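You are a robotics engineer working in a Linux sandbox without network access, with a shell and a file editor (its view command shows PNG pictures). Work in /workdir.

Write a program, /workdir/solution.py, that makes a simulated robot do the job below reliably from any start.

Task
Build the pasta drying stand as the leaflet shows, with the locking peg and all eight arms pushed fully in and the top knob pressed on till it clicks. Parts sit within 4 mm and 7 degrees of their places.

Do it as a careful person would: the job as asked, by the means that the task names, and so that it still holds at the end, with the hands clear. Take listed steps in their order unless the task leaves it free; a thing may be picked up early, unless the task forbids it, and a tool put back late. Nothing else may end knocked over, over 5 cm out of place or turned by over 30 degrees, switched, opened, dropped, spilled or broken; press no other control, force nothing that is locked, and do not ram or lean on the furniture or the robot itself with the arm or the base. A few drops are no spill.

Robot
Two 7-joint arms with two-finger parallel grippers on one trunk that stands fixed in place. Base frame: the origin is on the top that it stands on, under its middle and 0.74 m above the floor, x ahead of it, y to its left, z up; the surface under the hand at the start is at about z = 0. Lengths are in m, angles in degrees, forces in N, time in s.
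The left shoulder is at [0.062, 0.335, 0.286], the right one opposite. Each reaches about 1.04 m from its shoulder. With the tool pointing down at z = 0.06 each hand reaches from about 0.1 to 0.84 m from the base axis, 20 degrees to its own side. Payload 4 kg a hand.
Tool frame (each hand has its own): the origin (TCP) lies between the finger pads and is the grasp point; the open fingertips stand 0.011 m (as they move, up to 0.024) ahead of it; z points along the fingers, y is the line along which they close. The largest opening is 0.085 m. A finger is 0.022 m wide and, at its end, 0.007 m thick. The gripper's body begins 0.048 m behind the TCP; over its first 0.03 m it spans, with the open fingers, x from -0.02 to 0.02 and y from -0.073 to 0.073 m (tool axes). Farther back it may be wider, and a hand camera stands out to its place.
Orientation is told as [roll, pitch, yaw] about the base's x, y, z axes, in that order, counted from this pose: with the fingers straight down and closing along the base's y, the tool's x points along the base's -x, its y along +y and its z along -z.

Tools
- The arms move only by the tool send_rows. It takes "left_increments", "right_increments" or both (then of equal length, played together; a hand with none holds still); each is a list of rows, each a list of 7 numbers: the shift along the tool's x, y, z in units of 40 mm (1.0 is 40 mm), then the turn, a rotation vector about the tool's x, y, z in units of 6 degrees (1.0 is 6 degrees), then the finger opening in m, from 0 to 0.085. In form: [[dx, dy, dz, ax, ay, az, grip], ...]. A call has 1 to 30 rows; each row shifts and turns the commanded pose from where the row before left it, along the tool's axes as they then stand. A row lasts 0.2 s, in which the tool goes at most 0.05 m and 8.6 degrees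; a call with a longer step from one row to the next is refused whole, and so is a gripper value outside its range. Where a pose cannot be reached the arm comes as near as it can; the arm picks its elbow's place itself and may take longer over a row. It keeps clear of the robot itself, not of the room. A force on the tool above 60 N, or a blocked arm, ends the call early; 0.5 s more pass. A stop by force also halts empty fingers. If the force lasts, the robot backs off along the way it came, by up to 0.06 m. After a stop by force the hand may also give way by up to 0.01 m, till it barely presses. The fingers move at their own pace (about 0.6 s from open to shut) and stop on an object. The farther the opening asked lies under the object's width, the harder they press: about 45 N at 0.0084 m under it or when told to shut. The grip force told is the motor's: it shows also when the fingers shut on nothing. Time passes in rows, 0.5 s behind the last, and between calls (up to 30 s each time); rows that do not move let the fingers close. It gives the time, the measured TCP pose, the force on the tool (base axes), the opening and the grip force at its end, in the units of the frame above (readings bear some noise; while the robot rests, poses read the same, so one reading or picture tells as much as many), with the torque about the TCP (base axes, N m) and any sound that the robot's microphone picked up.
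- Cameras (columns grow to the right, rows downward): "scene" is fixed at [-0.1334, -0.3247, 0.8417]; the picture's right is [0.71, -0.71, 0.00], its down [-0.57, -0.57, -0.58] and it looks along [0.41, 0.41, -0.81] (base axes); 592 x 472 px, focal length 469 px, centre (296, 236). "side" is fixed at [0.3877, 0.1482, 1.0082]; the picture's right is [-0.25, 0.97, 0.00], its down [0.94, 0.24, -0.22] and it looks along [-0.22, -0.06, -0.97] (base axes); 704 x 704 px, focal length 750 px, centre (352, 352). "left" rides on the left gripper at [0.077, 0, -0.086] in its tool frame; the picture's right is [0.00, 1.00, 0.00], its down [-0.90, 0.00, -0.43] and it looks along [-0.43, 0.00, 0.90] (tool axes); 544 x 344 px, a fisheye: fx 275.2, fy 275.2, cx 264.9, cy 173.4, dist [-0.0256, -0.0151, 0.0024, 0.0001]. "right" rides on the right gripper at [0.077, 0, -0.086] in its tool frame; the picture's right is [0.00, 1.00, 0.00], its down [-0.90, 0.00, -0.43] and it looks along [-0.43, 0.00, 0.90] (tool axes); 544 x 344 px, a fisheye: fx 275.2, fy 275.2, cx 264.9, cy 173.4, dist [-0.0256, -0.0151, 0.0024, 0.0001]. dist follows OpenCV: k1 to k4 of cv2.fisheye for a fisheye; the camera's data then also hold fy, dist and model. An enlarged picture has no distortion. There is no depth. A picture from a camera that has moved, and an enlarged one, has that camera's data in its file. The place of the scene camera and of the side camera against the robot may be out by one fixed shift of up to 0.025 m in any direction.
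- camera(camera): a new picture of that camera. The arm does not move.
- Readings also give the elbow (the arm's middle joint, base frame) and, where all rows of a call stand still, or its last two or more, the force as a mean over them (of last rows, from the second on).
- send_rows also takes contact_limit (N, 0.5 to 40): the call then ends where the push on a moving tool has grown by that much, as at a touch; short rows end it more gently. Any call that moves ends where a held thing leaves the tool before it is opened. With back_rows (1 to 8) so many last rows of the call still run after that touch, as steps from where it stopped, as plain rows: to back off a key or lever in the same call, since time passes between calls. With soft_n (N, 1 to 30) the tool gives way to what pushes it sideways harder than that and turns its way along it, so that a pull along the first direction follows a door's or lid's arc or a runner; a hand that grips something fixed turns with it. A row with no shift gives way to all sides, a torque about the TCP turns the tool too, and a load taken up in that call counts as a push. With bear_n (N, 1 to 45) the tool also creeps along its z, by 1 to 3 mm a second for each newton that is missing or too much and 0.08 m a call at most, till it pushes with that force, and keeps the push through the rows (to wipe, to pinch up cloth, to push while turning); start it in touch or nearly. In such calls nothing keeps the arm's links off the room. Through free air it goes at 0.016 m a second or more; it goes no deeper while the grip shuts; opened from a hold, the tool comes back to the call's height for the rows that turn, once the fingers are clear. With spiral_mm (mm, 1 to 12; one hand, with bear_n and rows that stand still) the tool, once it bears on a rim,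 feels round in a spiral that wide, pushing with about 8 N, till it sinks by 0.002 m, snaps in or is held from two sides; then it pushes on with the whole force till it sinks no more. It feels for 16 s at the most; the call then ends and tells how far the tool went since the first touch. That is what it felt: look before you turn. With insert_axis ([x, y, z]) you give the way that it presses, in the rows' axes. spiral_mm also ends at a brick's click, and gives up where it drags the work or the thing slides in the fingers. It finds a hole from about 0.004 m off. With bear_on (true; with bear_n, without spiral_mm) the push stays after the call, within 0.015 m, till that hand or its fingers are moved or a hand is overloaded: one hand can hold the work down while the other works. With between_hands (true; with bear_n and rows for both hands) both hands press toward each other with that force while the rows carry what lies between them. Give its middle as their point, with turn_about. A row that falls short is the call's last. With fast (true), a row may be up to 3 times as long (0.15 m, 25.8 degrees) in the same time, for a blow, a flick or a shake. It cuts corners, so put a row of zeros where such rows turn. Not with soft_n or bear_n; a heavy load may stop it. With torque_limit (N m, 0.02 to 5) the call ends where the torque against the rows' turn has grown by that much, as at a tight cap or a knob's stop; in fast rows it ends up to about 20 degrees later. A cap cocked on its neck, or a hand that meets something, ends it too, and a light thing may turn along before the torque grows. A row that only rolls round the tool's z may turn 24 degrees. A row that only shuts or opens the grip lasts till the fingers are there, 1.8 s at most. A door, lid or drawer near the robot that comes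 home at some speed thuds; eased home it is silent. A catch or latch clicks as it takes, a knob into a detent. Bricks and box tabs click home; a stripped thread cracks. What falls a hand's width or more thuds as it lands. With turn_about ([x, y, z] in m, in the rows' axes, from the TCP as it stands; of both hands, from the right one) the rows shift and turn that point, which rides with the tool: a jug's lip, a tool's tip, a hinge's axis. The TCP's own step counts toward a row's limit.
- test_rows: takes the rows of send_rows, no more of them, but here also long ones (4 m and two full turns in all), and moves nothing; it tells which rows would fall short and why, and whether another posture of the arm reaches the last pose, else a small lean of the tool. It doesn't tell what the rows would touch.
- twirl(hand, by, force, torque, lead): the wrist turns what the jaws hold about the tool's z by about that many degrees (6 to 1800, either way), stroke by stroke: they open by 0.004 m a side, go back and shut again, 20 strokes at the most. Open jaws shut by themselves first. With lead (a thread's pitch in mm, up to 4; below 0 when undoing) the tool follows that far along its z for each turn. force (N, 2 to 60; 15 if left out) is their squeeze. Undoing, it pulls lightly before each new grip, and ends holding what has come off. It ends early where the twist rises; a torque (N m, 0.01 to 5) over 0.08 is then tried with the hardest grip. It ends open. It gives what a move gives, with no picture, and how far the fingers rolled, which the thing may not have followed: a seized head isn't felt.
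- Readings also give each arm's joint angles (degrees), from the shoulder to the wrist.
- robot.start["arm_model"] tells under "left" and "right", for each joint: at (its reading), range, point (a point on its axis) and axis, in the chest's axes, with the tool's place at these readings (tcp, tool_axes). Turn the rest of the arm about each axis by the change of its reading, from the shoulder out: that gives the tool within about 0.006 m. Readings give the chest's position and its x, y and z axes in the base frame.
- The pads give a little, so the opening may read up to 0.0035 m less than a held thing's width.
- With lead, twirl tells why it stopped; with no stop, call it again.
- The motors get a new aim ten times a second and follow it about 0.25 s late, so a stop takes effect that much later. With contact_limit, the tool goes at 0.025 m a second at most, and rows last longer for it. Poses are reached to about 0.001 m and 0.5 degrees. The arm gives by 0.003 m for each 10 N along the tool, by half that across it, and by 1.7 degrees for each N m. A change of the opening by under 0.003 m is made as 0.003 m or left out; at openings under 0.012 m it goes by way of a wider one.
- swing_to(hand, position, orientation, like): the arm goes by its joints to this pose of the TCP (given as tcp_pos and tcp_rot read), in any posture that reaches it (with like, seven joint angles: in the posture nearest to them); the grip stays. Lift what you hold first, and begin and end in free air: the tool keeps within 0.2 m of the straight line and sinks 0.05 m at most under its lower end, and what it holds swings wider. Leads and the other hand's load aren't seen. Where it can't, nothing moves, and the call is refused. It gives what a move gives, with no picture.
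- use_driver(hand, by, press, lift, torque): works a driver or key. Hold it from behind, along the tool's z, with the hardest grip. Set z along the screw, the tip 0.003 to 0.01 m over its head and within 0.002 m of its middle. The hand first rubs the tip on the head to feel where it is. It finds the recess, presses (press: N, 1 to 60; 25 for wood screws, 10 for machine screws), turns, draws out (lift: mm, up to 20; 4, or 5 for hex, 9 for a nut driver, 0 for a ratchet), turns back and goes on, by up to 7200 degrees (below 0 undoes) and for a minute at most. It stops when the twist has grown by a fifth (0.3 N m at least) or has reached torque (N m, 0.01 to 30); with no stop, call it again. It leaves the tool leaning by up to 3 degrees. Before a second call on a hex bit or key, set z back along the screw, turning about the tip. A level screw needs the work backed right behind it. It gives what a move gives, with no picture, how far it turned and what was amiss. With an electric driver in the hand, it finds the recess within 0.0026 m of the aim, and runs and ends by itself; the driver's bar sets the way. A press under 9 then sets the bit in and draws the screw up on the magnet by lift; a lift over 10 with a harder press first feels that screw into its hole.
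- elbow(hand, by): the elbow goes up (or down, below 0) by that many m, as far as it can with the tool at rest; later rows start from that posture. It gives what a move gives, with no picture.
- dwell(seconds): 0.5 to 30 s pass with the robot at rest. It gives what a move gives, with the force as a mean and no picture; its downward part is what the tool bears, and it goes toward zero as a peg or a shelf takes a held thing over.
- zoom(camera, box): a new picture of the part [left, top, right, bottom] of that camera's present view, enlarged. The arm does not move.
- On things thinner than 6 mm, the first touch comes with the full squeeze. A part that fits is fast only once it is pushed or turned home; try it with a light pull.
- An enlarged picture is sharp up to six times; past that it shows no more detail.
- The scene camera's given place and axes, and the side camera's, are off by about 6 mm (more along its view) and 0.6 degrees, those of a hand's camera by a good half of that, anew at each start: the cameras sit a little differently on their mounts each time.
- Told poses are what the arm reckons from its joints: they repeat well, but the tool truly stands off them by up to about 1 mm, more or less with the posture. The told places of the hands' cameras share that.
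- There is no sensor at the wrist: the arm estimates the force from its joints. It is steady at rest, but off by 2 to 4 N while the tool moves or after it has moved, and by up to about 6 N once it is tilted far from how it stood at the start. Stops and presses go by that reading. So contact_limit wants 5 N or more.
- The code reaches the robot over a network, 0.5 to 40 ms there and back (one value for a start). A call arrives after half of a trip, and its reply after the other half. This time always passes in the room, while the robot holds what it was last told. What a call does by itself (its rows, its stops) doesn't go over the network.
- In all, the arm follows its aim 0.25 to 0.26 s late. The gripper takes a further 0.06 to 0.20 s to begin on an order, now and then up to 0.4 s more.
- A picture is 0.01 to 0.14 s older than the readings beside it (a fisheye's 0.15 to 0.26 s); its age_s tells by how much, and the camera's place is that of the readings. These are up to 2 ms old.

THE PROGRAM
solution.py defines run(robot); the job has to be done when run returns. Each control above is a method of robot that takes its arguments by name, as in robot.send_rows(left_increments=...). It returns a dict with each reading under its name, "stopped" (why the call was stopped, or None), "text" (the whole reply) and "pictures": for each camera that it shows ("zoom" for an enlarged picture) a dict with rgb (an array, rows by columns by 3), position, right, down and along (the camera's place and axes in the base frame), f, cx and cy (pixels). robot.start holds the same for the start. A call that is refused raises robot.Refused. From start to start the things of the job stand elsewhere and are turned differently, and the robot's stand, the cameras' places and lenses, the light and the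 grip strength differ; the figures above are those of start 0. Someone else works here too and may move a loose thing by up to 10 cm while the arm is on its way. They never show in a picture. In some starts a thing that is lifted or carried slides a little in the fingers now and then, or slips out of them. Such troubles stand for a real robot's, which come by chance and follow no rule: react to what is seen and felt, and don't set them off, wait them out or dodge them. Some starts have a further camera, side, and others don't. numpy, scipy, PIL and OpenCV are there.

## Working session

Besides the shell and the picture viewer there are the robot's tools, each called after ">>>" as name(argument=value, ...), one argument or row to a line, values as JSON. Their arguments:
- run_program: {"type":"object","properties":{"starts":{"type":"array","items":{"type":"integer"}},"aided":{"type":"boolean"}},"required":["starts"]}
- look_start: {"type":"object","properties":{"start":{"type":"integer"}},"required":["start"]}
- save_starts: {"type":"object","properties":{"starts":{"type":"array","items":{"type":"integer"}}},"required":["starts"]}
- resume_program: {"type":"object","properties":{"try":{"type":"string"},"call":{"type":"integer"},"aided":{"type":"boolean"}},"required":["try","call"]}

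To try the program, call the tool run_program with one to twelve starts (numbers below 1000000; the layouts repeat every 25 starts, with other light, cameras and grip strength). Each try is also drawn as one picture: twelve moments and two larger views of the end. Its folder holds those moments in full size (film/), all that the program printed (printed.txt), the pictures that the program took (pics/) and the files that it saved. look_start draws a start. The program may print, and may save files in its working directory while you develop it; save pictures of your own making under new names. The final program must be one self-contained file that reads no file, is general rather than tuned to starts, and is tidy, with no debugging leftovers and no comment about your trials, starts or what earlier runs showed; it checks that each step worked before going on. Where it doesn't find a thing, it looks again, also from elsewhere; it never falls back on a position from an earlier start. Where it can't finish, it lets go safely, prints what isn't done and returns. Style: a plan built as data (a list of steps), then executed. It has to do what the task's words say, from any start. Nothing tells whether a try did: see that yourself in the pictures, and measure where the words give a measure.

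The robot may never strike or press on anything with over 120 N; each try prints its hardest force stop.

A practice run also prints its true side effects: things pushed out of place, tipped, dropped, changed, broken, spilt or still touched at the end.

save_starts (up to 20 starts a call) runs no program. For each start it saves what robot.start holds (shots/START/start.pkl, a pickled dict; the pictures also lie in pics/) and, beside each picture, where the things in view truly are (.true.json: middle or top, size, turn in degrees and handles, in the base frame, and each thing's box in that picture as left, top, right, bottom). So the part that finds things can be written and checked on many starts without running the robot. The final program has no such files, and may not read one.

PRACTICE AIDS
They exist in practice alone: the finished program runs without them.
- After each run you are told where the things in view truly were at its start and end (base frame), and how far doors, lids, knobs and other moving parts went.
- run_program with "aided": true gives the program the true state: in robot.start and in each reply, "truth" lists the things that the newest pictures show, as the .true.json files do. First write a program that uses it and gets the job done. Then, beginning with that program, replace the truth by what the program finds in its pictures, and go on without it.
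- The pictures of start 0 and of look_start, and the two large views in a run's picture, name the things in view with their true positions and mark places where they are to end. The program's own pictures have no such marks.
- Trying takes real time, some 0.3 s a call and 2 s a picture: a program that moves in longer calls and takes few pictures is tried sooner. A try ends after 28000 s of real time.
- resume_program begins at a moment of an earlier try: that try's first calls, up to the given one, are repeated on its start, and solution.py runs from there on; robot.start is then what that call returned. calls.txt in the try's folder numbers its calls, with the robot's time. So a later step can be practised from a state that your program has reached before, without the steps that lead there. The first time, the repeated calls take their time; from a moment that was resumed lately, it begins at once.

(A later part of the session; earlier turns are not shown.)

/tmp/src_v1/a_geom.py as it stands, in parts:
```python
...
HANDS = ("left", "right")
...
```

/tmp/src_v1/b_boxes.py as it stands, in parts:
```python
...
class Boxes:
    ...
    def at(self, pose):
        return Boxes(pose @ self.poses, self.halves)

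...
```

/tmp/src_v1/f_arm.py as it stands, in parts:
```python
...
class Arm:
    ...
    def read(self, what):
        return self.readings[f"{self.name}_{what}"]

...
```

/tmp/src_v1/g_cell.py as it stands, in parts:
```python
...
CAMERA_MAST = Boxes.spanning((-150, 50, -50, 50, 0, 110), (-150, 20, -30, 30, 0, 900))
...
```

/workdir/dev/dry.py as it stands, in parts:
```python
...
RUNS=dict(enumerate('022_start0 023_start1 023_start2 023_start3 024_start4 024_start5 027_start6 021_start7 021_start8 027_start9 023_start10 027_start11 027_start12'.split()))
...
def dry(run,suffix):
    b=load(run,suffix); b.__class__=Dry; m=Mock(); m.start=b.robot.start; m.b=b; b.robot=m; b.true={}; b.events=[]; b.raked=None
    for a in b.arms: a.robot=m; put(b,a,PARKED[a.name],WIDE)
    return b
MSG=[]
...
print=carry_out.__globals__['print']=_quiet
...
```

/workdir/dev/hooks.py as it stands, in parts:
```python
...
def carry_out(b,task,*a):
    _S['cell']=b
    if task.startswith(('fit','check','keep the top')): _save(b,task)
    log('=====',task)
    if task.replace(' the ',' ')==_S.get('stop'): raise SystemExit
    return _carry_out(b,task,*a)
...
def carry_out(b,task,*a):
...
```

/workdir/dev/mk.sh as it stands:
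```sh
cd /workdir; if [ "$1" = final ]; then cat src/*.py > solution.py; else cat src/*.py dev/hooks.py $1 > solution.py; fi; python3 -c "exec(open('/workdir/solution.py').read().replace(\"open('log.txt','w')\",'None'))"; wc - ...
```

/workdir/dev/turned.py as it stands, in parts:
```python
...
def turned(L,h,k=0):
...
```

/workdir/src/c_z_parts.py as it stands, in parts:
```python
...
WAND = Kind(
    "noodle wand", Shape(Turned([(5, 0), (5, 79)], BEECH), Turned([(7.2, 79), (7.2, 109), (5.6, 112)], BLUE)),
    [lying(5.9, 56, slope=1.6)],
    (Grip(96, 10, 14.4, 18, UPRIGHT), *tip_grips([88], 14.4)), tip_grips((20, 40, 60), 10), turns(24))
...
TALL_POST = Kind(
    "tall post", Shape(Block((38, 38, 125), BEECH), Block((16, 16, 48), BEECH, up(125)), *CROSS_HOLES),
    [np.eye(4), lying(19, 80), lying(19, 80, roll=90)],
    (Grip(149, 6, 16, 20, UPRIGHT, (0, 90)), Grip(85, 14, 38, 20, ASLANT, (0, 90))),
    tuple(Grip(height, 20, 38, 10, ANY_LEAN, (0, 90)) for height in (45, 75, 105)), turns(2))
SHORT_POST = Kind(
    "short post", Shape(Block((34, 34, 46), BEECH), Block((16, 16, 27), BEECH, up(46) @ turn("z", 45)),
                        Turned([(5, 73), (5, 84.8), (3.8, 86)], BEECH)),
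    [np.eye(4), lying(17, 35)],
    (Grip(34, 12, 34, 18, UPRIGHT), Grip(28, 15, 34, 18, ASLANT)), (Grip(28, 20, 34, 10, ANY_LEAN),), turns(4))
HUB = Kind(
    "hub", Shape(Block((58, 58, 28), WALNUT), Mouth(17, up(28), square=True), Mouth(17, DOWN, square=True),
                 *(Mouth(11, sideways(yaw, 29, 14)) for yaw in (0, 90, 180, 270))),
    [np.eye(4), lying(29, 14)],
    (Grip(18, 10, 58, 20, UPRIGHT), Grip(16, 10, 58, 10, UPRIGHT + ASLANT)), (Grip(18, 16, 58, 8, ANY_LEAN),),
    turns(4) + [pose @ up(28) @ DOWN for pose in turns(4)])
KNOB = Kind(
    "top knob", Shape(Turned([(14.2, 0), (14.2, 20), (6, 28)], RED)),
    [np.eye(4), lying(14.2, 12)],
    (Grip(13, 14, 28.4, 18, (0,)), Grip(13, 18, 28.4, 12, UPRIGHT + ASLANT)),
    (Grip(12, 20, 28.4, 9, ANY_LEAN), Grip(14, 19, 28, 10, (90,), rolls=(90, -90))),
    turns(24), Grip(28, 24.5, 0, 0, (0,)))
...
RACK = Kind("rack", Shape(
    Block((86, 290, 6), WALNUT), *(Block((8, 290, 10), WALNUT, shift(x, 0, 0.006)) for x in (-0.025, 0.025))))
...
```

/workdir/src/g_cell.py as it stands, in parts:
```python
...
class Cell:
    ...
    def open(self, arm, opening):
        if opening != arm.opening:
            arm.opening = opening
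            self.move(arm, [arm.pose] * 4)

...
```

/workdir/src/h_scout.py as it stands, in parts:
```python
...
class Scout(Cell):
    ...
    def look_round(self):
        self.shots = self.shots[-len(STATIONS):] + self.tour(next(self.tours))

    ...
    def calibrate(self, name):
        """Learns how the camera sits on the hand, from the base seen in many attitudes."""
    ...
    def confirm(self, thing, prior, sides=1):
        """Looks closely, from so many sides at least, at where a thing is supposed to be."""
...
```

```bash
cd /workdir && diff -u /tmp/src_v1/h_scout.py src/h_scout.py; sh dev/mk.sh final && awk 'length>120' solution.py; python3 -m pyflakes solution.py 2>/dev/null; python3 -c "import solution"; grep -n "What stands" -A3 solution.py; cp solution.py /tmp/final_v2.py
```

```text
--- /tmp/src_v1/h_scout.py	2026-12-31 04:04:03.988093772 +0000
+++ src/h_scout.py	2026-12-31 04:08:12.391149373 +0000
@@ -8,7 +8,7 @@
 MORE_STATIONS = [
     ("left", (0.24, 0.10), 30), ("left", (0.50, 0.20), 120), ("left", (0.42, 0.46), -45),
     ("right", (0.50, -0.30), -60), ("right", (0.22, -0.10), 0), ("right", (0.30, 0.10), -120)]
-SEARCHED = (-0.04, -0.58), (0.68, 0.56)
+SEARCHED = (-0.62, -0.66), (0.12, 0.38)
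 LIKELY, FAINT, AGREED = 0.15, 0.33, 0.4
 
 
@@ -26,18 +26,29 @@
     return kept
 
 
+def faces_robot(leaflet):
+    """Whether the robot stands before a leaflet at this pose and is turned toward it."""
+    x, y, _ = inverse(leaflet)[:3, 3]
+    return x < -0.2 and abs(y) < 0.5 and abs(heading(leaflet)) < 80
+
+
 def loosely(thing, millimetres, degrees, height=0.8, slope=0.4):
     """A covariance for a thing that may have shifted and turned, mainly on the level that it rests on."""
     return spread((millimetres, millimetres, height), (slope, slope, degrees), thing.pose, frame(thing.middle))
 
 
 class Scout(Cell):
-    """Finds the things with the hand cameras and keeps their poses true."""
+    """Finds the things with the hand cameras and keeps their poses true.
+
+    The table may stand askew to the robot. Its frame, `desk`, is turned as the leaflet is, and has its origin in
+    line with the leaflet, behind the base.
+    """
 
     def __init__(self, robot):
         super().__init__(robot)
         self.stand, self.shots, self.sought = {}, [], GROUPS
         self.tours = itertools.cycle((STATIONS, MORE_STATIONS))
+        self.desk, self.leaflet = shift(0.56, 0.14), None
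 
     def tour(self, stations):
         """Wide views from high stations, each with its arm and the tool's pose."""
@@ -55,11 +66,10 @@
             shots.append((self.wide(arm), arm, arm.pose))
         return shots
 
-    @staticmethod
-    def survey(shots):
+    def survey(self, shots):
         for view, arm, tool in shots:
             view.pose = tool @ arm.mount
-        return Survey([view for view, _, _ in shots], *SEARCHED)
+        return Survey([view for view, _, _ in shots], self.desk, *SEARCHED)
 
     def rise(self):
         """Takes both hands up from wherever they start."""
@@ -68,17 +78,42 @@
         for arm in self.arms:
             arm.swing(PARKED[arm.name])
 
+    def look_round(self):
+        self.shots = self.shots[-len(STATIONS):] + self.tour(next(self.tours))
+
+    def find_leaflet(self):
+        """Finds the leaflet that faces the robot, and with it the desk's frame and the furniture."""
+        survey, shape = self.survey(self.shots), LEAFLET.shape
+        rated = survey.candidates(shape, LEAFLET.rests, Boxes())
+        facing = [pose for likeness, pose in rated if likeness > LIKELY and faces_robot(pose)]
+        fits = [measure(survey.views, shape, pose, spread((8, 20, 0.1), (0.1, 0.1, 3))) for pose in facing[:12]]
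+        if not fits:
+            self.look_round()
+            raise Trouble("the leaflet is not found")
+        self.leaflet = Thing(LEAFLET, max(fits, key=lambda fit: fit[2] + survey.likeness(shape, fit[0], Boxes()))[0])
+        self.things = [*self.stand.values(), self.leaflet]
+        self.unexplored = LOW_THINGS + ROUND_LEAFLET.at(self.leaflet.pose)
+        self.furnish()
+
+    def furnish(self):
+        """Places the furniture behind the leaflet, and the work on the right of this one, beyond the right arm."""
+        aside = carry(inverse(self.leaflet.pose), self.stand["base"].middle)[1] if self.stand else 0.2
+        self.desk = self.leaflet.pose @ shift(y=aside)
+        border = min(-0.68, carry(inverse(self.desk), self.arms[1].chain.points[1])[1] - 0.12)
+        self.fixtures = (CAMERA_MAST + (BEFORE_LEAFLET + BEHIND_LEAFLET).at(self.leaflet.pose)
+                         + OTHER_WORK.at(self.desk @ shift(y=border)))
+
     def find_base(self):
-        self.shots += self.tour(next(self.tours))
         if not self.find([(BASE, np.eye(4))], self.survey(self.shots)):
+            self.look_round()
             raise Trouble("the marble base is not found")
-        self.stand["base"] = self.things[0]
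+        self.stand["base"] = self.things[-1]
 
     def find_parts(self):
         survey = self.survey(self.shots)
         self.sought = [group for group in self.sought if not self.find(group, survey)]
         if self.sought:
-            self.shots = self.shots[-len(STATIONS):] + self.tour(next(self.tours))
+            self.look_round()
             raise Trouble("not found: " + ", ".join(group[-1][0].name for group in self.sought))
         self.unexplored = Boxes()
 
@@ -87,8 +122,6 @@
         shape = Shape(members=[(kind.shape, pose) for kind, pose in group])
         rated = survey.candidates(shape, [np.eye(4)], self.boxes())
         candidates = [pose for likeness, pose in rated if likeness > LIKELY]
-        if group[0][0] is LEAFLET:
-            return self.find_leaflet(candidates, survey.views)
         for pose in distinct(candidates, shape)[:4]:
             whole = Thing(group[0][0] if len(group) == 1 else Kind(group[0][0].name, shape), pose)
             if self.confirm(whole, loosely(whole, 6, 6) if self.stand else spread(6, (1, 1, 4))):
@@ -96,16 +129,6 @@
                 return True
         return False
 
-    def find_leaflet(self, candidates, views):
-        """Adds the leaflet, and with it the furniture that stands behind it at the table's far edge."""
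-        ahead = [pose for pose in candidates if pose[0, 3] > 0.35 and abs(heading(pose)) < 45]
-        fits = [measure(views, LEAFLET.shape, pose, spread((8, 20, 0.1), (0.1, 0.1, 3))) for pose in ahead[:12]]
-        if fits:
-            leaflet = Thing(LEAFLET, max(fits, key=lambda fit: fit[2])[0])
-            self.things.append(leaflet)
-            self.fixtures += BEHIND_LEAFLET.at(shift(leaflet.pose[0, 3]))
-        return bool(fits)
-
     def calibrate(self, name):
         """Learns how the camera sits on the hand, from the base seen in many attitudes."""
         arm = self.arms[HANDS.index(name)]
2048 solution.py
460:# What stands on the table besides the leaflet and the base, in the order in which it is sought.
461-# Things that stand together at first form a group, each with its pose in it.
462-GROUPS = [
463-    [(RACK, np.eye(4)), (PEG, shift(y=-0.128) @ turn("z", 180) @ lying(20.5, 52)),
```

```bash
cd /workdir && cat > /tmp/cal.py <<'E'
__name__='x'; exec(open('/workdir/dev/turned.py').read())
G=carry_out.__globals__
cases=[(L,None) for L in range(17)]+[(12,-55),(1,-45),(0,-30),(2,20),(0,30)]
for L,h in cases[int(sys.argv[1])::2]:
    b=dry(RUNS[L],'keep_top_knob_within_reach') if h is None else turned(L,h); T=list(b.things); MSG.clear()
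    fx=b.fixtures; b.things=[]; b.fixtures=CAMERA_MAST; b.unexplored=LOW_THINGS+TALL_THINGS; b.look_round(); b.look_round()
    b.fixtures=fx; b.things=[b.leaflet]; b.unexplored=LOW_THINGS+ROUND_LEAFLET.at(b.leaflet.pose); ok=[b.confirm(T[0],None)]; b.things.append(T[0]); n=[]
    b.zoom=lambda *a:[1]
    G['hand_eye']=lambda shots,shape,pose,mount:(n.append(len(shots)),(mount,pose,9))[1]
    for a in HANDS: b.calibrate(a)
    for t in T:
        if t.kind in(RACK,WAND,TALL_POST,KNOB,SHORT_POST,HUB): ok.append(b.confirm(t,None)); b.things.append(t)
    print(L,h,n,all(ok) or ok,MSG,real=1)
E
export OMP_NUM_THREADS=1; python3 /tmp/cal.py 0 > /tmp/o0 2>&1 & python3 /tmp/cal.py 1 > /tmp/o1 2>&1; wait; cat /tmp/o0 /tmp/o1
```

```text
0 None [8, 8] True []
2 None [8, 8] True []
4 None [8, 8] True []
6 None [8, 8] True []
8 None [8, 8] True []
10 None [8, 8] True []
12 None [8, 8] True []
14 None [8, 8] True []
16 None [8, 8] True []
1 -45 [8, 8] True []
2 20 [8, 8] True []
1 None [8, 8] True []
3 None [8, 8] True []
5 None [8, 8] True []
7 None [8, 8] True []
9 None [8, 8] True []
11 None [8, 8] True []
13 None [8, 8] True []
15 None [8, 8] True []
12 -55 [8, 8] True []
0 -30 [8, 8] True []
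0 30 [8, 8] True []
```

>>> run_program(
  starts=[41,17],
)

```text
start 41: the program ran to its end; ended at 1010 s after 572 calls; force stops 0; side effects: none; picture: runs/038_start41/film.png
truly, at the start (base frame, m): marble base middle [0.398, 0.164, 0.034], turned -121.0 degrees; tall post middle [0.57, 0.216, 0.087], turned -138.0 degrees; locking peg middle [0.048, -0.155, 0.021], turned 133.0 degrees; square hub middle [0.377, 0.356, 0.014], turned -100.0 degrees; drying arm middle [0.232, 0.023, 0.021], turned 133.0 degrees; drying arm middle [0.209, 0.001, 0.021], turned 133.0 degrees; drying arm middle [0.186, -0.021, 0.021], turned 133.0 degrees; drying arm middle [0.163, -0.043, 0.021], turned 133.0 degrees; square hub middle [0.438, 0.477, 0.014], turned -160.0 degrees; drying arm middle [0.139, -0.065, 0.021], turned 133.0 degrees; drying arm middle [0.116, -0.087, 0.021], turned 133.0 degrees; drying arm middle [0.093, -0.109, 0.021], turned 133.0 degrees; drying arm middle [0.07, -0.131, 0.021], turned 133.0 degrees; short post middle [0.532, 0.389, 0.043], turned -128.0 degrees; noodle wand middle [0.61, 0.295, 0.062], turned -147.0 degrees; top knob middle [0.514, 0.269, 0.014], turned -106.0 degrees
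truly, at the end (base frame, m): marble base middle [0.398, 0.164, 0.034], turned -121.0 degrees; tall post middle [0.398, 0.164, 0.111], turned -120.0 degrees; locking peg middle [0.374, 0.122, 0.05], turned -120.0 degrees; square hub middle [0.397, 0.164, 0.163], turned -30.0 degrees; drying arm middle [0.327, 0.204, 0.16], turned 149.0 degrees; drying arm middle [0.42, 0.086, 0.235], turned -74.0 degrees; drying arm middle [0.319, 0.143, 0.235], turned -166.0 degrees; drying arm middle [0.378, 0.242, 0.235], turned 104.0 degrees; square hub middle [0.398, 0.164, 0.237], turned -74.0 degrees; drying arm middle [0.477, 0.184, 0.234], turned 14.0 degrees; drying arm middle [0.357, 0.093, 0.16], turned -120.0 degrees; drying arm middle [0.467, 0.121, 0.16], turned -32.0 degrees; drying arm middle [0.439, 0.233, 0.159], turned 59.0 degrees; short post middle [0.398, 0.164, 0.22], turned 61.0 degrees; noodle wand middle [0.39, 0.229, 0.08], turned 150.0 degrees; top knob middle [0.398, 0.164, 0.265], turned 46.0 degrees
the stand is built

start 17: the program ran to its end; ended at 1106 s after 600 calls; force stops 0; side effects: none; picture: runs/038_start17/film.png
truly, at the start (base frame, m): marble base middle [0.361, 0.09, 0.034], turned -110.0 degrees; tall post middle [0.405, 0.253, 0.087], turned -66.0 degrees; locking peg middle [0.246, -0.403, 0.021], turned 154.0 degrees; square hub middle [0.162, 0.136, 0.014], turned -76.0 degrees; drying arm middle [0.355, -0.172, 0.021], turned 154.0 degrees; drying arm middle [0.341, -0.2, 0.021], turned 154.0 degrees; drying arm middle [0.327, -0.229, 0.021], turned 154.0 degrees; drying arm middle [0.313, -0.258, 0.021], turned 154.0 degrees; square hub middle [0.187, 0.234, 0.014], turned -61.0 degrees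; drying arm middle [0.299, -0.287, 0.021], turned 154.0 degrees; drying arm middle [0.285, -0.315, 0.021], turned 154.0 degrees; drying arm middle [0.271, -0.344, 0.021], turned 154.0 degrees; drying arm middle [0.257, -0.373, 0.021], turned 154.0 degrees; short post middle [0.374, 0.343, 0.043], turned -108.0 degrees; noodle wand middle [0.491, 0.302, 0.062], turned -89.0 degrees; top knob middle [0.28, 0.221, 0.014], turned -76.0 degrees
truly, at the end (base frame, m): marble base middle [0.361, 0.09, 0.034], turned -110.0 degrees; tall post middle [0.361, 0.09, 0.111], turned 70.0 degrees; locking peg middle [0.345, 0.045, 0.05], turned -110.0 degrees; square hub middle [0.361, 0.09, 0.163], turned 161.0 degrees; drying arm middle [0.334, 0.013, 0.16], turned -109.0 degrees; drying arm middle [0.438, 0.064, 0.16], turned -18.0 degrees; drying arm middle [0.386, 0.167, 0.16], turned 72.0 degrees; drying arm middle [0.284, 0.116, 0.161], turned 161.0 degrees; square hub middle [0.362, 0.089, 0.237], turned 26.0 degrees; drying arm middle [0.398, 0.017, 0.233], turned -64.0 degrees; drying arm middle [0.435, 0.124, 0.235], turned 26.0 degrees; drying arm middle [0.326, 0.162, 0.235], turned 116.0 degrees; drying arm middle [0.288, 0.055, 0.235], turned -155.0 degrees; short post middle [0.361, 0.09, 0.22], turned -19.0 degrees; noodle wand middle [0.341, 0.152, 0.08], turned -109.0 degrees; top knob middle [0.361, 0.09, 0.265], turned 56.0 degrees
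the stand is built
```

```bash
cd /workdir && cmp solution.py /tmp/final_v2.py && cat runs/038_start41/printed.txt runs/038_start17/printed.txt
```

```text
the stand is built
the stand is built
```

View /workdir/runs/038_start41/film.png

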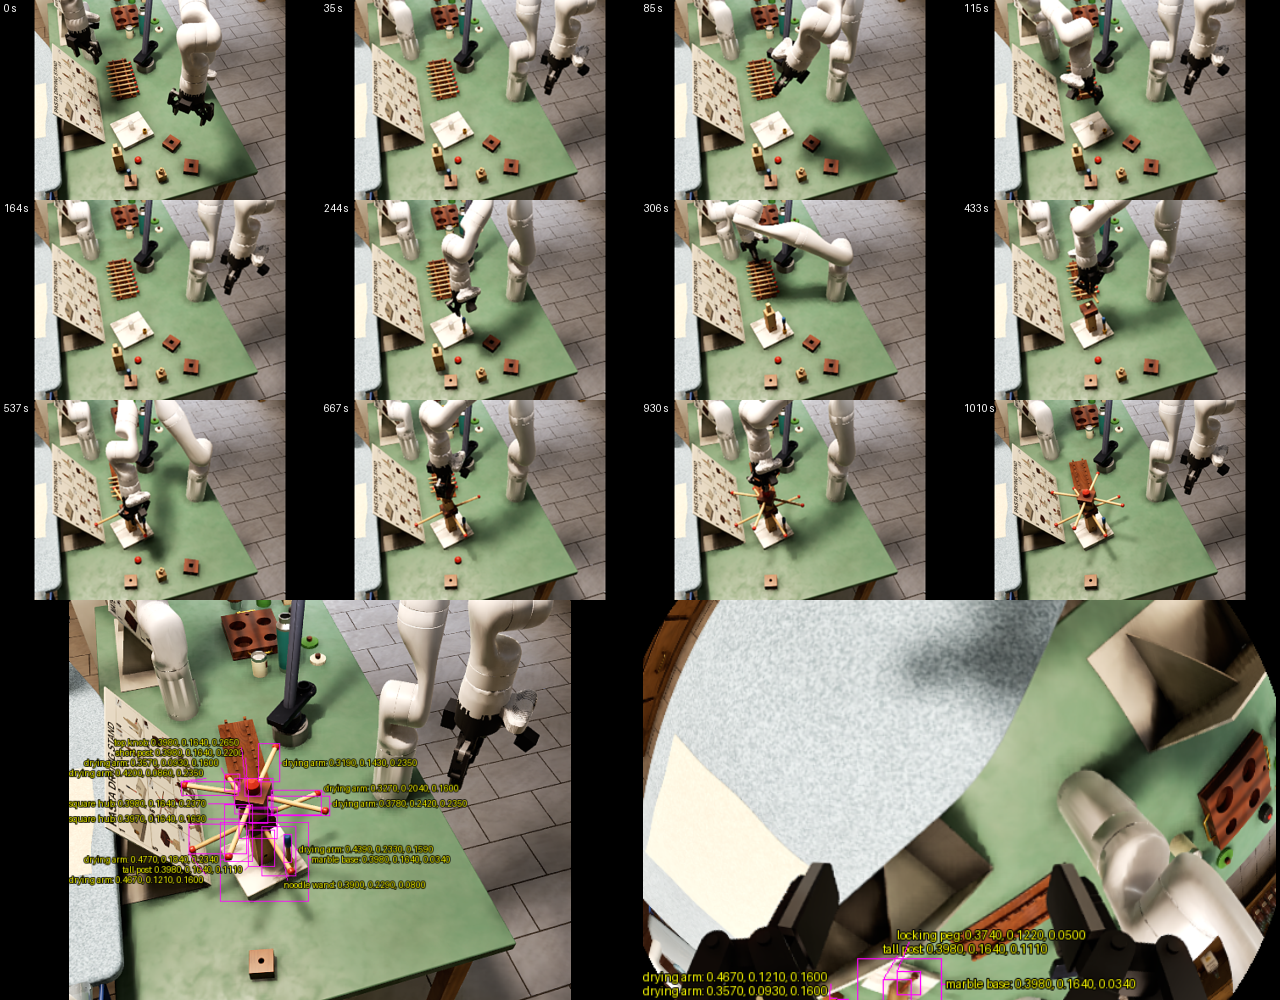

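>>> run_program(
  starts=[18,19,20,21],
)

```text
start 18: the program ran to its end; ended at 1082 s after 596 calls; force stops 0; side effects: none; picture: runs/039_start18/film.png
truly, at the start (base frame, m): marble base middle [0.349, 0.09, 0.034], turned -93.0 degrees; tall post middle [0.465, 0.227, 0.087], turned -74.0 degrees; locking peg middle [0.309, -0.397, 0.021], turned 171.0 degrees; square hub middle [0.195, 0.148, 0.014], turned -109.0 degrees; drying arm middle [0.345, -0.143, 0.021], turned 171.0 degrees; drying arm middle [0.341, -0.175, 0.021], turned 171.0 degrees; drying arm middle [0.336, -0.206, 0.021], turned 171.0 degrees; drying arm middle [0.331, -0.238, 0.021], turned 171.0 degrees; square hub middle [0.193, 0.232, 0.014], turned -91.0 degrees; drying arm middle [0.326, -0.27, 0.021], turned 171.0 degrees; drying arm middle [0.321, -0.301, 0.021], turned 171.0 degrees; drying arm middle [0.317, -0.333, 0.021], turned 171.0 degrees; drying arm middle [0.312, -0.365, 0.021], turned 171.0 degrees; short post middle [0.283, 0.347, 0.043], turned -118.0 degrees; noodle wand middle [0.393, 0.286, 0.062], turned -117.0 degrees; top knob middle [0.269, 0.241, 0.014], turned -101.0 degrees
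truly, at the end (base frame, m): marble base middle [0.349, 0.09, 0.034], turned -93.0 degrees; tall post middle [0.349, 0.09, 0.111], turned -93.0 degrees; locking peg middle [0.346, 0.043, 0.05], turned -93.0 degrees; square hub middle [0.349, 0.091, 0.163], turned -93.0 degrees; drying arm middle [0.347, 0.009, 0.16], turned -91.0 degrees; drying arm middle [0.43, 0.087, 0.16], turned -3.0 degrees; drying arm middle [0.353, 0.172, 0.159], turned 87.0 degrees; drying arm middle [0.268, 0.095, 0.16], turned 177.0 degrees; square hub middle [0.349, 0.09, 0.237], turned -47.0 degrees; drying arm middle [0.405, 0.031, 0.235], turned -47.0 degrees; drying arm middle [0.409, 0.145, 0.235], turned 42.0 degrees; drying arm middle [0.294, 0.149, 0.234], turned 133.0 degrees; drying arm middle [0.29, 0.035, 0.235], turned -138.0 degrees; short post middle [0.349, 0.09, 0.22], turned 178.0 degrees; noodle wand middle [0.311, 0.144, 0.08], turned -153.0 degrees; top knob middle [0.349, 0.09, 0.265], turned -95.0 degrees
the stand is built

start 19: the program ran to its end; ended at 1350 s after 696 calls; force stops 0; side effects: none; picture: runs/039_start19/film.png
truly, at the start (base frame, m): marble base middle [0.297, 0.104, 0.034], turned -80.0 degrees; tall post middle [0.44, 0.221, 0.087], turned -126.0 degrees; locking peg middle [0.307, -0.422, 0.021], turned -151.0 degrees; square hub middle [0.142, 0.173, 0.014], turned -107.0 degrees; drying arm middle [0.181, -0.199, 0.021], turned -151.0 degrees; drying arm middle [0.197, -0.227, 0.021], turned -151.0 degrees; drying arm middle [0.212, -0.255, 0.021], turned -151.0 degrees; drying arm middle [0.228, -0.283, 0.021], turned -151.0 degrees; square hub middle [0.174, 0.336, 0.014], turned -84.0 degrees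; drying arm middle [0.243, -0.311, 0.021], turned -151.0 degrees; drying arm middle [0.258, -0.339, 0.021], turned -151.0 degrees; drying arm middle [0.274, -0.367, 0.021], turned -151.0 degrees; drying arm middle [0.289, -0.395, 0.021], turned -151.0 degrees; short post middle [0.302, 0.308, 0.043], turned -65.0 degrees; noodle wand middle [0.414, 0.312, 0.062], turned -79.0 degrees; top knob middle [0.237, 0.228, 0.014], turned -65.0 degrees
truly, at the end (base frame, m): marble base middle [0.297, 0.104, 0.034], turned -80.0 degrees; tall post middle [0.297, 0.104, 0.111], turned 100.0 degrees; locking peg middle [0.303, 0.056, 0.05], turned -82.0 degrees; square hub middle [0.298, 0.104, 0.237], turned -124.0 degrees; drying arm middle [0.311, 0.024, 0.16], turned -81.0 degrees; drying arm middle [0.377, 0.118, 0.16], turned 10.0 degrees; drying arm middle [0.283, 0.184, 0.16], turned 100.0 degrees; drying arm middle [0.217, 0.089, 0.16], turned -170.0 degrees; square hub middle [0.297, 0.104, 0.163], turned 10.0 degrees; drying arm middle [0.344, 0.17, 0.234], turned 54.0 degrees; drying arm middle [0.232, 0.152, 0.234], turned 143.0 degrees; drying arm middle [0.252, 0.036, 0.234], turned -124.0 degrees; drying arm middle [0.363, 0.056, 0.233], turned -37.0 degrees; short post middle [0.297, 0.104, 0.22], turned -79.0 degrees; noodle wand middle [0.249, 0.148, 0.08], turned 161.0 degrees; top knob middle [0.297, 0.104, 0.265], turned 103.0 degrees
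keep the top knob within reach: the top knob slipped out of the fingers
fit the lower arm 3: the drying arm is not seen in the fingers
fit the lower arm 3: the drying arm is not where it was
check the upper arm 3: the upper arm 3 is not fully home
the stand is built

start 20: the program ran to its end; ended at 1011 s after 566 calls; force stops 0; side effects: none; picture: runs/039_start20/film.png
truly, at the start (base frame, m): marble base middle [0.312, 0.1, 0.034], turned -93.0 degrees; tall post middle [0.39, 0.246, 0.087], turned -75.0 degrees; locking peg middle [0.263, -0.349, 0.021], turned -164.0 degrees; square hub middle [0.176, 0.229, 0.014], turned -71.0 degrees; drying arm middle [0.192, -0.103, 0.021], turned -164.0 degrees; drying arm middle [0.2, -0.134, 0.021], turned -164.0 degrees; drying arm middle [0.209, -0.165, 0.021], turned -164.0 degrees; drying arm middle [0.218, -0.196, 0.021], turned -164.0 degrees; square hub middle [0.218, 0.357, 0.014], turned -80.0 degrees; drying arm middle [0.226, -0.227, 0.021], turned -164.0 degrees; drying arm middle [0.235, -0.257, 0.021], turned -164.0 degrees; drying arm middle [0.243, -0.288, 0.021], turned -164.0 degrees; drying arm middle [0.252, -0.319, 0.021], turned -164.0 degrees; short post middle [0.29, 0.352, 0.043], turned -102.0 degrees; noodle wand middle [0.519, 0.294, 0.062], turned -105.0 degrees; top knob middle [0.279, 0.269, 0.014], turned -74.0 degrees
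truly, at the end (base frame, m): marble base middle [0.312, 0.1, 0.034], turned -93.0 degrees; tall post middle [0.312, 0.1, 0.111], turned 88.0 degrees; locking peg middle [0.309, 0.053, 0.05], turned -94.0 degrees; square hub middle [0.313, 0.1, 0.237], turned -137.0 degrees; drying arm middle [0.308, 0.019, 0.16], turned -93.0 degrees; drying arm middle [0.393, 0.097, 0.16], turned -2.0 degrees; drying arm middle [0.316, 0.181, 0.161], turned 88.0 degrees; drying arm middle [0.231, 0.104, 0.161], turned 177.0 degrees; square hub middle [0.312, 0.1, 0.163], turned -3.0 degrees; drying arm middle [0.369, 0.041, 0.233], turned -47.0 degrees; drying arm middle [0.373, 0.155, 0.234], turned 43.0 degrees; drying arm middle [0.258, 0.16, 0.234], turned 133.0 degrees; drying arm middle [0.254, 0.045, 0.235], turned -137.0 degrees; short post middle [0.313, 0.1, 0.22], turned 88.0 degrees; noodle wand middle [0.275, 0.154, 0.08], turned 147.0 degrees; top knob middle [0.313, 0.1, 0.265], turned 86.0 degrees
the stand is built

start 21: the program ran to its end; ended at 1141 s after 589 calls; force stops 0; side effects: none; picture: runs/039_start21/film.png
truly, at the start (base frame, m): marble base middle [0.338, 0.112, 0.034], turned -79.0 degrees; tall post middle [0.403, 0.294, 0.087], turned -115.0 degrees; locking peg middle [0.244, -0.376, 0.021], turned -176.0 degrees; square hub middle [0.185, 0.296, 0.014], turned -100.0 degrees; drying arm middle [0.222, -0.121, 0.021], turned -176.0 degrees; drying arm middle [0.225, -0.153, 0.021], turned -176.0 degrees; drying arm middle [0.227, -0.185, 0.021], turned -176.0 degrees; drying arm middle [0.23, -0.217, 0.021], turned -176.0 degrees; square hub middle [0.2, 0.401, 0.014], turned -86.0 degrees; drying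 arm middle [0.232, -0.249, 0.021], turned -176.0 degrees; drying arm middle [0.235, -0.281, 0.021], turned -176.0 degrees; drying arm middle [0.237, -0.313, 0.021], turned -176.0 degrees; drying arm middle [0.239, -0.345, 0.021], turned -176.0 degrees; short post middle [0.296, 0.349, 0.043], turned -71.0 degrees; noodle wand middle [0.462, 0.365, 0.062], turned -106.0 degrees; top knob middle [0.267, 0.263, 0.014], turned -73.0 degrees
truly, at the end (base frame, m): marble base middle [0.338, 0.112, 0.034], turned -79.0 degrees; tall post middle [0.338, 0.113, 0.111], turned -79.0 degrees; locking peg middle [0.345, 0.066, 0.05], turned -81.0 degrees; square hub middle [0.337, 0.113, 0.237], turned -123.0 degrees; drying arm middle [0.352, 0.033, 0.16], turned -80.0 degrees; drying arm middle [0.417, 0.128, 0.16], turned 11.0 degrees; drying arm middle [0.322, 0.192, 0.161], turned 102.0 degrees; drying arm middle [0.258, 0.097, 0.159], turned -169.0 degrees; square hub middle [0.337, 0.113, 0.163], turned 101.0 degrees; drying arm middle [0.406, 0.07, 0.234], turned -32.0 degrees; drying arm middle [0.383, 0.18, 0.235], turned 56.0 degrees; drying arm middle [0.271, 0.159, 0.234], turned 145.0 degrees; drying arm middle [0.292, 0.046, 0.233], turned -124.0 degrees; short post middle [0.338, 0.113, 0.22], turned 12.0 degrees; noodle wand middle [0.289, 0.155, 0.08], turned -109.0 degrees; top knob middle [0.338, 0.113, 0.265], turned 151.0 degrees
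the stand is built
```

```bash
cd /workdir && cmp solution.py /tmp/final_v2.py && cat > /tmp/judge.py <<'E'
import numpy as np
D={
17:((.361,.09,-110),(.345,.045,-110),[(.334,.013,-109),(.438,.064,-18),(.386,.167,72),(.284,.116,161),(.398,.017,-64),(.435,.124,26),(.326,.162,116),(.288,.055,-155)]),
41:((.398,.164,-121),(.374,.122,-120),[(.327,.204,149),(.42,.086,-74),(.319,.143,-166),(.378,.242,104),(.477,.184,14),(.357,.093,-120),(.467,.121,-32),(.439,.233,59)]),
18:((.349,.09,-93),(.346,.043,-93),[(.347,.009,-91),(.43,.087,-3),(.353,.172,87),(.268,.095,177),(.405,.031,-47),(.409,.145,42),(.294,.149,133),(.29,.035,-138)]),
19:((.297,.104,-80),(.303,.056,-82),[(.311,.024,-81),(.377,.118,10),(.283,.184,100),(.217,.089,-170),(.344,.17,54),(.232,.152,143),(.252,.036,-124),(.363,.056,-37)]),
20:((.312,.1,-93),(.309,.053,-94),[(.308,.019,-93),(.393,.097,-2),(.316,.181,88),(.231,.104,177),(.369,.041,-47),(.373,.155,43),(.258,.16,133),(.254,.045,-137)]),
21:((.338,.112,-79),(.345,.066,-81),[(.352,.033,-80),(.417,.128,11),(.322,.192,102),(.258,.097,-169),(.406,.07,-32),(.383,.18,56),(.271,.159,145),(.292,.046,-124)])}
for k,(b,p,A) in D.items():
    def e(a,r):
        d=(a[2]-b[2]+22.5)%45-22.5; y=np.radians(a[2]-d); return np.hypot(a[0]-b[0]-r*np.cos(y),a[1]-b[1]-r*np.sin(y))*1e3,d,np.hypot(a[0]-b[0],a[1]-b[1])*1e3
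    E=np.array([e(a,.0811) for a in A]); print(k,'peg off %.1f mm %.0f deg r %.1f'%e(p,.0473),'| arms off max %.1f mm, %.0f deg, r %.1f..%.1f'%(E[:,0].max(),abs(E[:,1]).max(),E[:,2].min(),E[:,2].max()))
E
python3 /tmp/judge.py
```

```text
17 peg off 0.6 mm 0 deg r 47.8 | arms off max 2.8 mm, 2 deg, r 80.1..81.8
41 peg off 1.5 mm 1 deg r 48.4 | arms off max 2.5 mm, 2 deg, r 80.3..82.0
18 peg off 0.6 mm 0 deg r 47.1 | arms off max 2.2 mm, 2 deg, r 80.7..82.1
19 peg off 2.6 mm -2 deg r 48.4 | arms off max 2.2 mm, 2 deg, r 80.8..81.6
20 peg off 0.6 mm -1 deg r 47.1 | arms off max 3.0 mm, 1 deg, r 79.9..82.1
21 peg off 2.1 mm -2 deg r 46.5 | arms off max 3.4 mm, 2 deg, r 79.9..81.8
```

View /workdir/runs/039_start19/film.png

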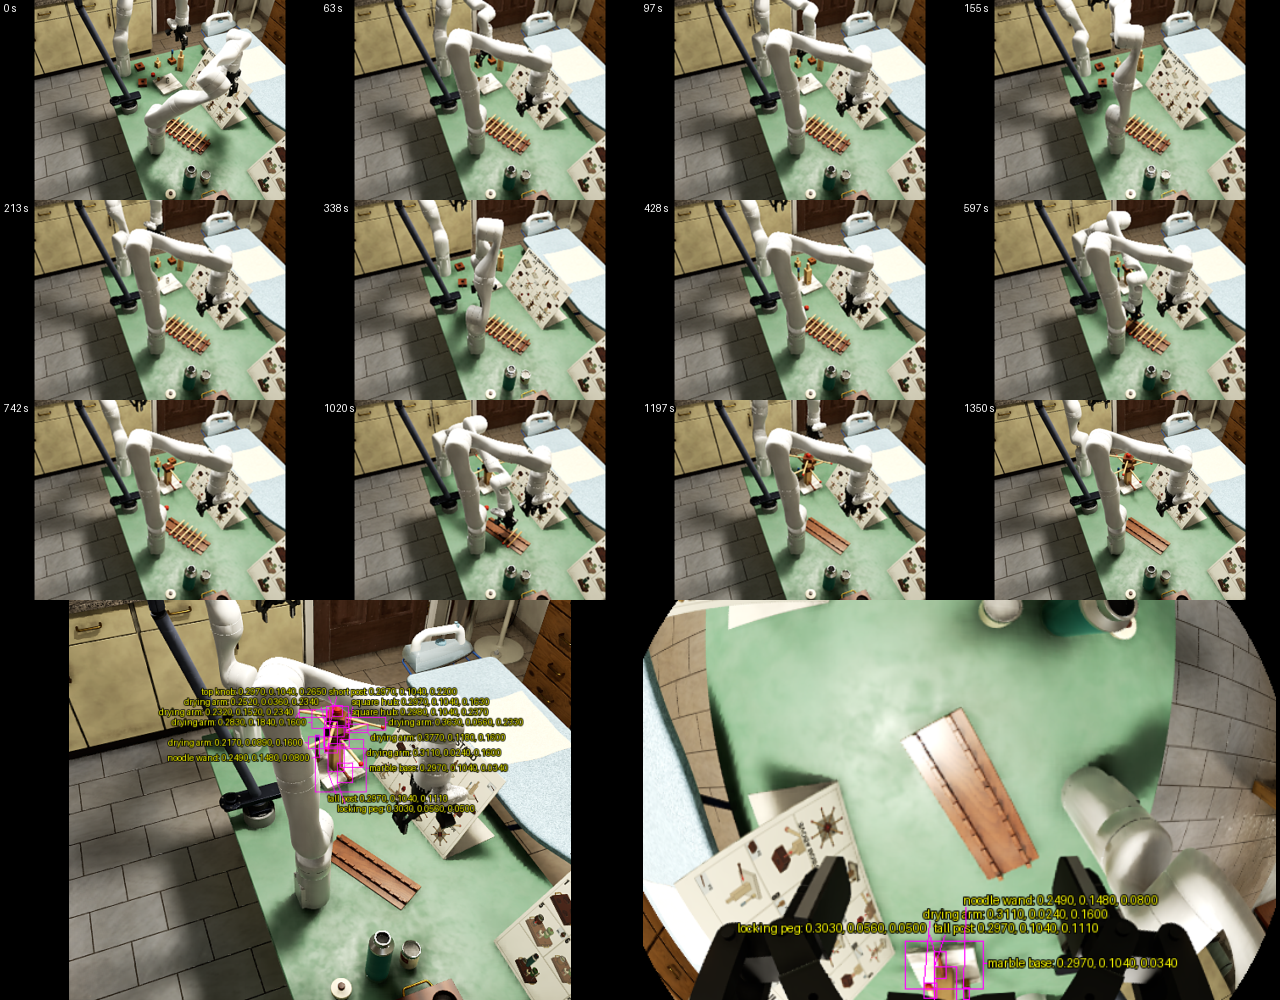

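>>> run_program(
  starts=[22,23,24,53],
)

```text
start 22: the program ran to its end; ended at 1241 s after 634 calls; force stops 0; side effects: none; picture: runs/040_start22/film.png
truly, at the start (base frame, m): marble base middle [0.33, 0.079, 0.034], turned -79.0 degrees; tall post middle [0.485, 0.184, 0.087], turned -99.0 degrees; locking peg middle [0.192, -0.396, 0.021], turned 149.0 degrees; square hub middle [0.161, 0.222, 0.014], turned -64.0 degrees; drying arm middle [0.321, -0.174, 0.021], turned 149.0 degrees; drying arm middle [0.304, -0.202, 0.021], turned 149.0 degrees; drying arm middle [0.288, -0.229, 0.021], turned 149.0 degrees; drying arm middle [0.272, -0.257, 0.021], turned 149.0 degrees; square hub middle [0.222, 0.364, 0.014], turned -70.0 degrees; drying arm middle [0.255, -0.284, 0.021], turned 149.0 degrees; drying arm middle [0.239, -0.312, 0.021], turned 149.0 degrees; drying arm middle [0.223, -0.339, 0.021], turned 149.0 degrees; drying arm middle [0.206, -0.367, 0.021], turned 149.0 degrees; short post middle [0.381, 0.206, 0.043], turned -71.0 degrees; noodle wand middle [0.402, 0.288, 0.062], turned -109.0 degrees; top knob middle [0.322, 0.232, 0.014], turned -94.0 degrees
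truly, at the end (base frame, m): marble base middle [0.33, 0.079, 0.034], turned -79.0 degrees; tall post middle [0.33, 0.079, 0.111], turned 101.0 degrees; locking peg middle [0.339, 0.032, 0.05], turned -80.0 degrees; square hub middle [0.33, 0.079, 0.237], turned -123.0 degrees; drying arm middle [0.347, -0.001, 0.161], turned -78.0 degrees; drying arm middle [0.409, 0.097, 0.16], turned 13.0 degrees; drying arm middle [0.314, 0.158, 0.16], turned 102.0 degrees; drying arm middle [0.251, 0.063, 0.16], turned -168.0 degrees; square hub middle [0.33, 0.079, 0.163], turned 102.0 degrees; drying arm middle [0.4, 0.038, 0.233], turned -30.0 degrees; drying arm middle [0.373, 0.148, 0.234], turned 57.0 degrees; drying arm middle [0.263, 0.126, 0.234], turned 144.0 degrees; drying arm middle [0.288, 0.009, 0.233], turned -120.0 degrees; short post middle [0.33, 0.079, 0.22], turned -168.0 degrees; noodle wand middle [0.281, 0.123, 0.08], turned 102.0 degrees; top knob middle [0.33, 0.079, 0.265], turned 99.0 degrees
fit the locking peg: the locking peg slipped out of the fingers
fit the upper hub: the hub slipped out of the fingers
the stand is built

start 23: the program ran to its end; ended at 1180 s after 618 calls; force stops 0; side effects: none; picture: runs/040_start23/film.png
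truly, at the start (base frame, m): marble base middle [0.297, 0.173, 0.034], turned -95.0 degrees; tall post middle [0.432, 0.353, 0.087], turned -128.0 degrees; locking peg middle [0.165, -0.269, 0.021], turned 172.0 degrees; square hub middle [0.231, 0.329, 0.014], turned -67.0 degrees; drying arm middle [0.198, -0.015, 0.021], turned 172.0 degrees; drying arm middle [0.194, -0.047, 0.021], turned 172.0 degrees; drying arm middle [0.189, -0.079, 0.021], turned 172.0 degrees; drying arm middle [0.185, -0.111, 0.021], turned 172.0 degrees; square hub middle [0.254, 0.428, 0.014], turned -86.0 degrees; drying arm middle [0.181, -0.142, 0.021], turned 172.0 degrees; drying arm middle [0.176, -0.174, 0.021], turned 172.0 degrees; drying arm middle [0.172, -0.206, 0.021], turned 172.0 degrees; drying arm middle [0.167, -0.237, 0.021], turned 172.0 degrees; short post middle [0.349, 0.408, 0.043], turned -90.0 degrees; noodle wand middle [0.339, 0.479, 0.062], turned -78.0 degrees; top knob middle [0.346, 0.319, 0.014], turned -73.0 degrees
truly, at the end (base frame, m): marble base middle [0.297, 0.173, 0.034], turned -95.0 degrees; tall post middle [0.297, 0.173, 0.111], turned 85.0 degrees; locking peg middle [0.294, 0.125, 0.05], turned -94.0 degrees; square hub middle [0.298, 0.173, 0.163], turned -5.0 degrees; drying arm middle [0.292, 0.092, 0.16], turned -94.0 degrees; drying arm middle [0.379, 0.166, 0.161], turned -4.0 degrees; drying arm middle [0.308, 0.254, 0.16], turned 82.0 degrees; drying arm middle [0.217, 0.179, 0.161], turned 176.0 degrees; square hub middle [0.298, 0.173, 0.237], turned 129.0 degrees; drying arm middle [0.35, 0.111, 0.233], turned -50.0 degrees; drying arm middle [0.361, 0.225, 0.233], turned 39.0 degrees; drying arm middle [0.248, 0.237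, 0.235], turned 127.0 degrees; drying arm middle [0.237, 0.119, 0.234], turned -138.0 degrees; short post middle [0.298, 0.173, 0.22], turned -5.0 degrees; noodle wand middle [0.262, 0.228, 0.08], turned -50.0 degrees; top knob middle [0.298, 0.173, 0.265], turned -44.0 degrees
fit the short post: the short post slipped out of the fingers
the stand is built

start 24: the program ran to its end; ended at 1276 s after 642 calls; force stops 0; side effects: none; picture: runs/040_start24/film.png
truly, at the start (base frame, m): marble base middle [0.324, 0.095, 0.034], turned -106.0 degrees; tall post middle [0.456, 0.253, 0.087], turned -67.0 degrees; locking peg middle [0.299, -0.457, 0.021], turned -172.0 degrees; square hub middle [0.144, 0.208, 0.014], turned -104.0 degrees; drying arm middle [0.259, -0.204, 0.021], turned -172.0 degrees; drying arm middle [0.264, -0.236, 0.021], turned -172.0 degrees; drying arm middle [0.268, -0.267, 0.021], turned -172.0 degrees; drying arm middle [0.273, -0.299, 0.021], turned -172.0 degrees; square hub middle [0.253, 0.244, 0.014], turned -103.0 degrees; drying arm middle [0.278, -0.331, 0.021], turned -172.0 degrees; drying arm middle [0.282, -0.362, 0.021], turned -172.0 degrees; drying arm middle [0.287, -0.394, 0.021], turned -172.0 degrees; drying arm middle [0.291, -0.425, 0.021], turned -172.0 degrees; short post middle [0.353, 0.348, 0.043], turned -58.0 degrees; noodle wand middle [0.417, 0.349, 0.062], turned -87.0 degrees; top knob middle [0.462, 0.148, 0.014], turned -116.0 degrees
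truly, at the end (base frame, m): marble base middle [0.324, 0.095, 0.034], turned -106.0 degrees; tall post middle [0.324, 0.095, 0.111], turned 73.0 degrees; locking peg middle [0.309, 0.049, 0.05], turned -107.0 degrees; square hub middle [0.324, 0.095, 0.163], turned -15.0 degrees; drying arm middle [0.303, 0.016, 0.16], turned -105.0 degrees; drying arm middle [0.402, 0.073, 0.16], turned -15.0 degrees; drying arm middle [0.347, 0.172, 0.16], turned 73.0 degrees; drying arm middle [0.246, 0.118, 0.16], turned 163.0 degrees; square hub middle [0.324, 0.094, 0.237], turned -63.0 degrees; drying arm middle [0.364, 0.023, 0.234], turned -61.0 degrees; drying arm middle [0.396, 0.134, 0.234], turned 29.0 degrees; drying arm middle [0.288, 0.167, 0.235], turned 117.0 degrees; drying arm middle [0.253, 0.056, 0.235], turned -151.0 degrees; short post middle [0.324, 0.095, 0.22], turned 73.0 degrees; noodle wand middle [0.3, 0.156, 0.08], turned -2.0 degrees; top knob middle [0.324, 0.095, 0.265], turned 67.0 degrees
find the parts: not found: tall post
find the parts: not found: tall post
the stand is built

start 53: the program ran to its end; ended at 1137 s after 618 calls; force stops 0; side effects: none; picture: runs/040_start53/film.png
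truly, at the start (base frame, m): marble base middle [0.278, 0.102, 0.034], turned -81.0 degrees; tall post middle [0.424, 0.235, 0.087], turned -112.0 degrees; locking peg middle [0.216, -0.373, 0.021], turned -175.0 degrees; square hub middle [0.104, 0.165, 0.014], turned -86.0 degrees; drying arm middle [0.192, -0.118, 0.021], turned -175.0 degrees; drying arm middle [0.195, -0.15, 0.021], turned -175.0 degrees; drying arm middle [0.198, -0.182, 0.021], turned -175.0 degrees; drying arm middle [0.2, -0.214, 0.021], turned -175.0 degrees; square hub middle [0.191, 0.249, 0.014], turned -112.0 degrees; drying arm middle [0.203, -0.246, 0.021], turned -175.0 degrees; drying arm middle [0.206, -0.277, 0.021], turned -175.0 degrees; drying arm middle [0.208, -0.309, 0.021], turned -175.0 degrees; drying arm middle [0.211, -0.341, 0.021], turned -175.0 degrees; short post middle [0.248, 0.353, 0.043], turned -124.0 degrees; noodle wand middle [0.349, 0.36, 0.062], turned -84.0 degrees; top knob middle [0.292, 0.255, 0.014], turned -62.0 degrees
truly, at the end (base frame, m): marble base middle [0.278, 0.102, 0.034], turned -81.0 degrees; tall post middle [0.278, 0.102, 0.111], turned -81.0 degrees; locking peg middle [0.284, 0.055, 0.05], turned -82.0 degrees; square hub middle [0.279, 0.102, 0.237], turned 55.0 degrees; drying arm middle [0.291, 0.021, 0.16], turned -80.0 degrees; drying arm middle [0.358, 0.115, 0.16], turned 10.0 degrees; drying arm middle [0.265, 0.182, 0.161], turned 99.0 degrees; drying arm middle [0.198, 0.089, 0.161], turned -171.0 degrees; square hub middle [0.278, 0.101, 0.163], turned -81.0 degrees; drying arm middle [0.346, 0.056, 0.233], turned -34.0 degrees; drying arm middle [0.326, 0.168, 0.235], turned 54.0 degrees; drying arm middle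 [0.213, 0.149, 0.234], turned 145.0 degrees; drying arm middle [0.231, 0.036, 0.235], turned -126.0 degrees; short post middle [0.278, 0.102, 0.22], turned 100.0 degrees; noodle wand middle [0.23, 0.147, 0.08], turned -96.0 degrees; top knob middle [0.278, 0.102, 0.265], turned 113.0 degrees
the stand is built
```

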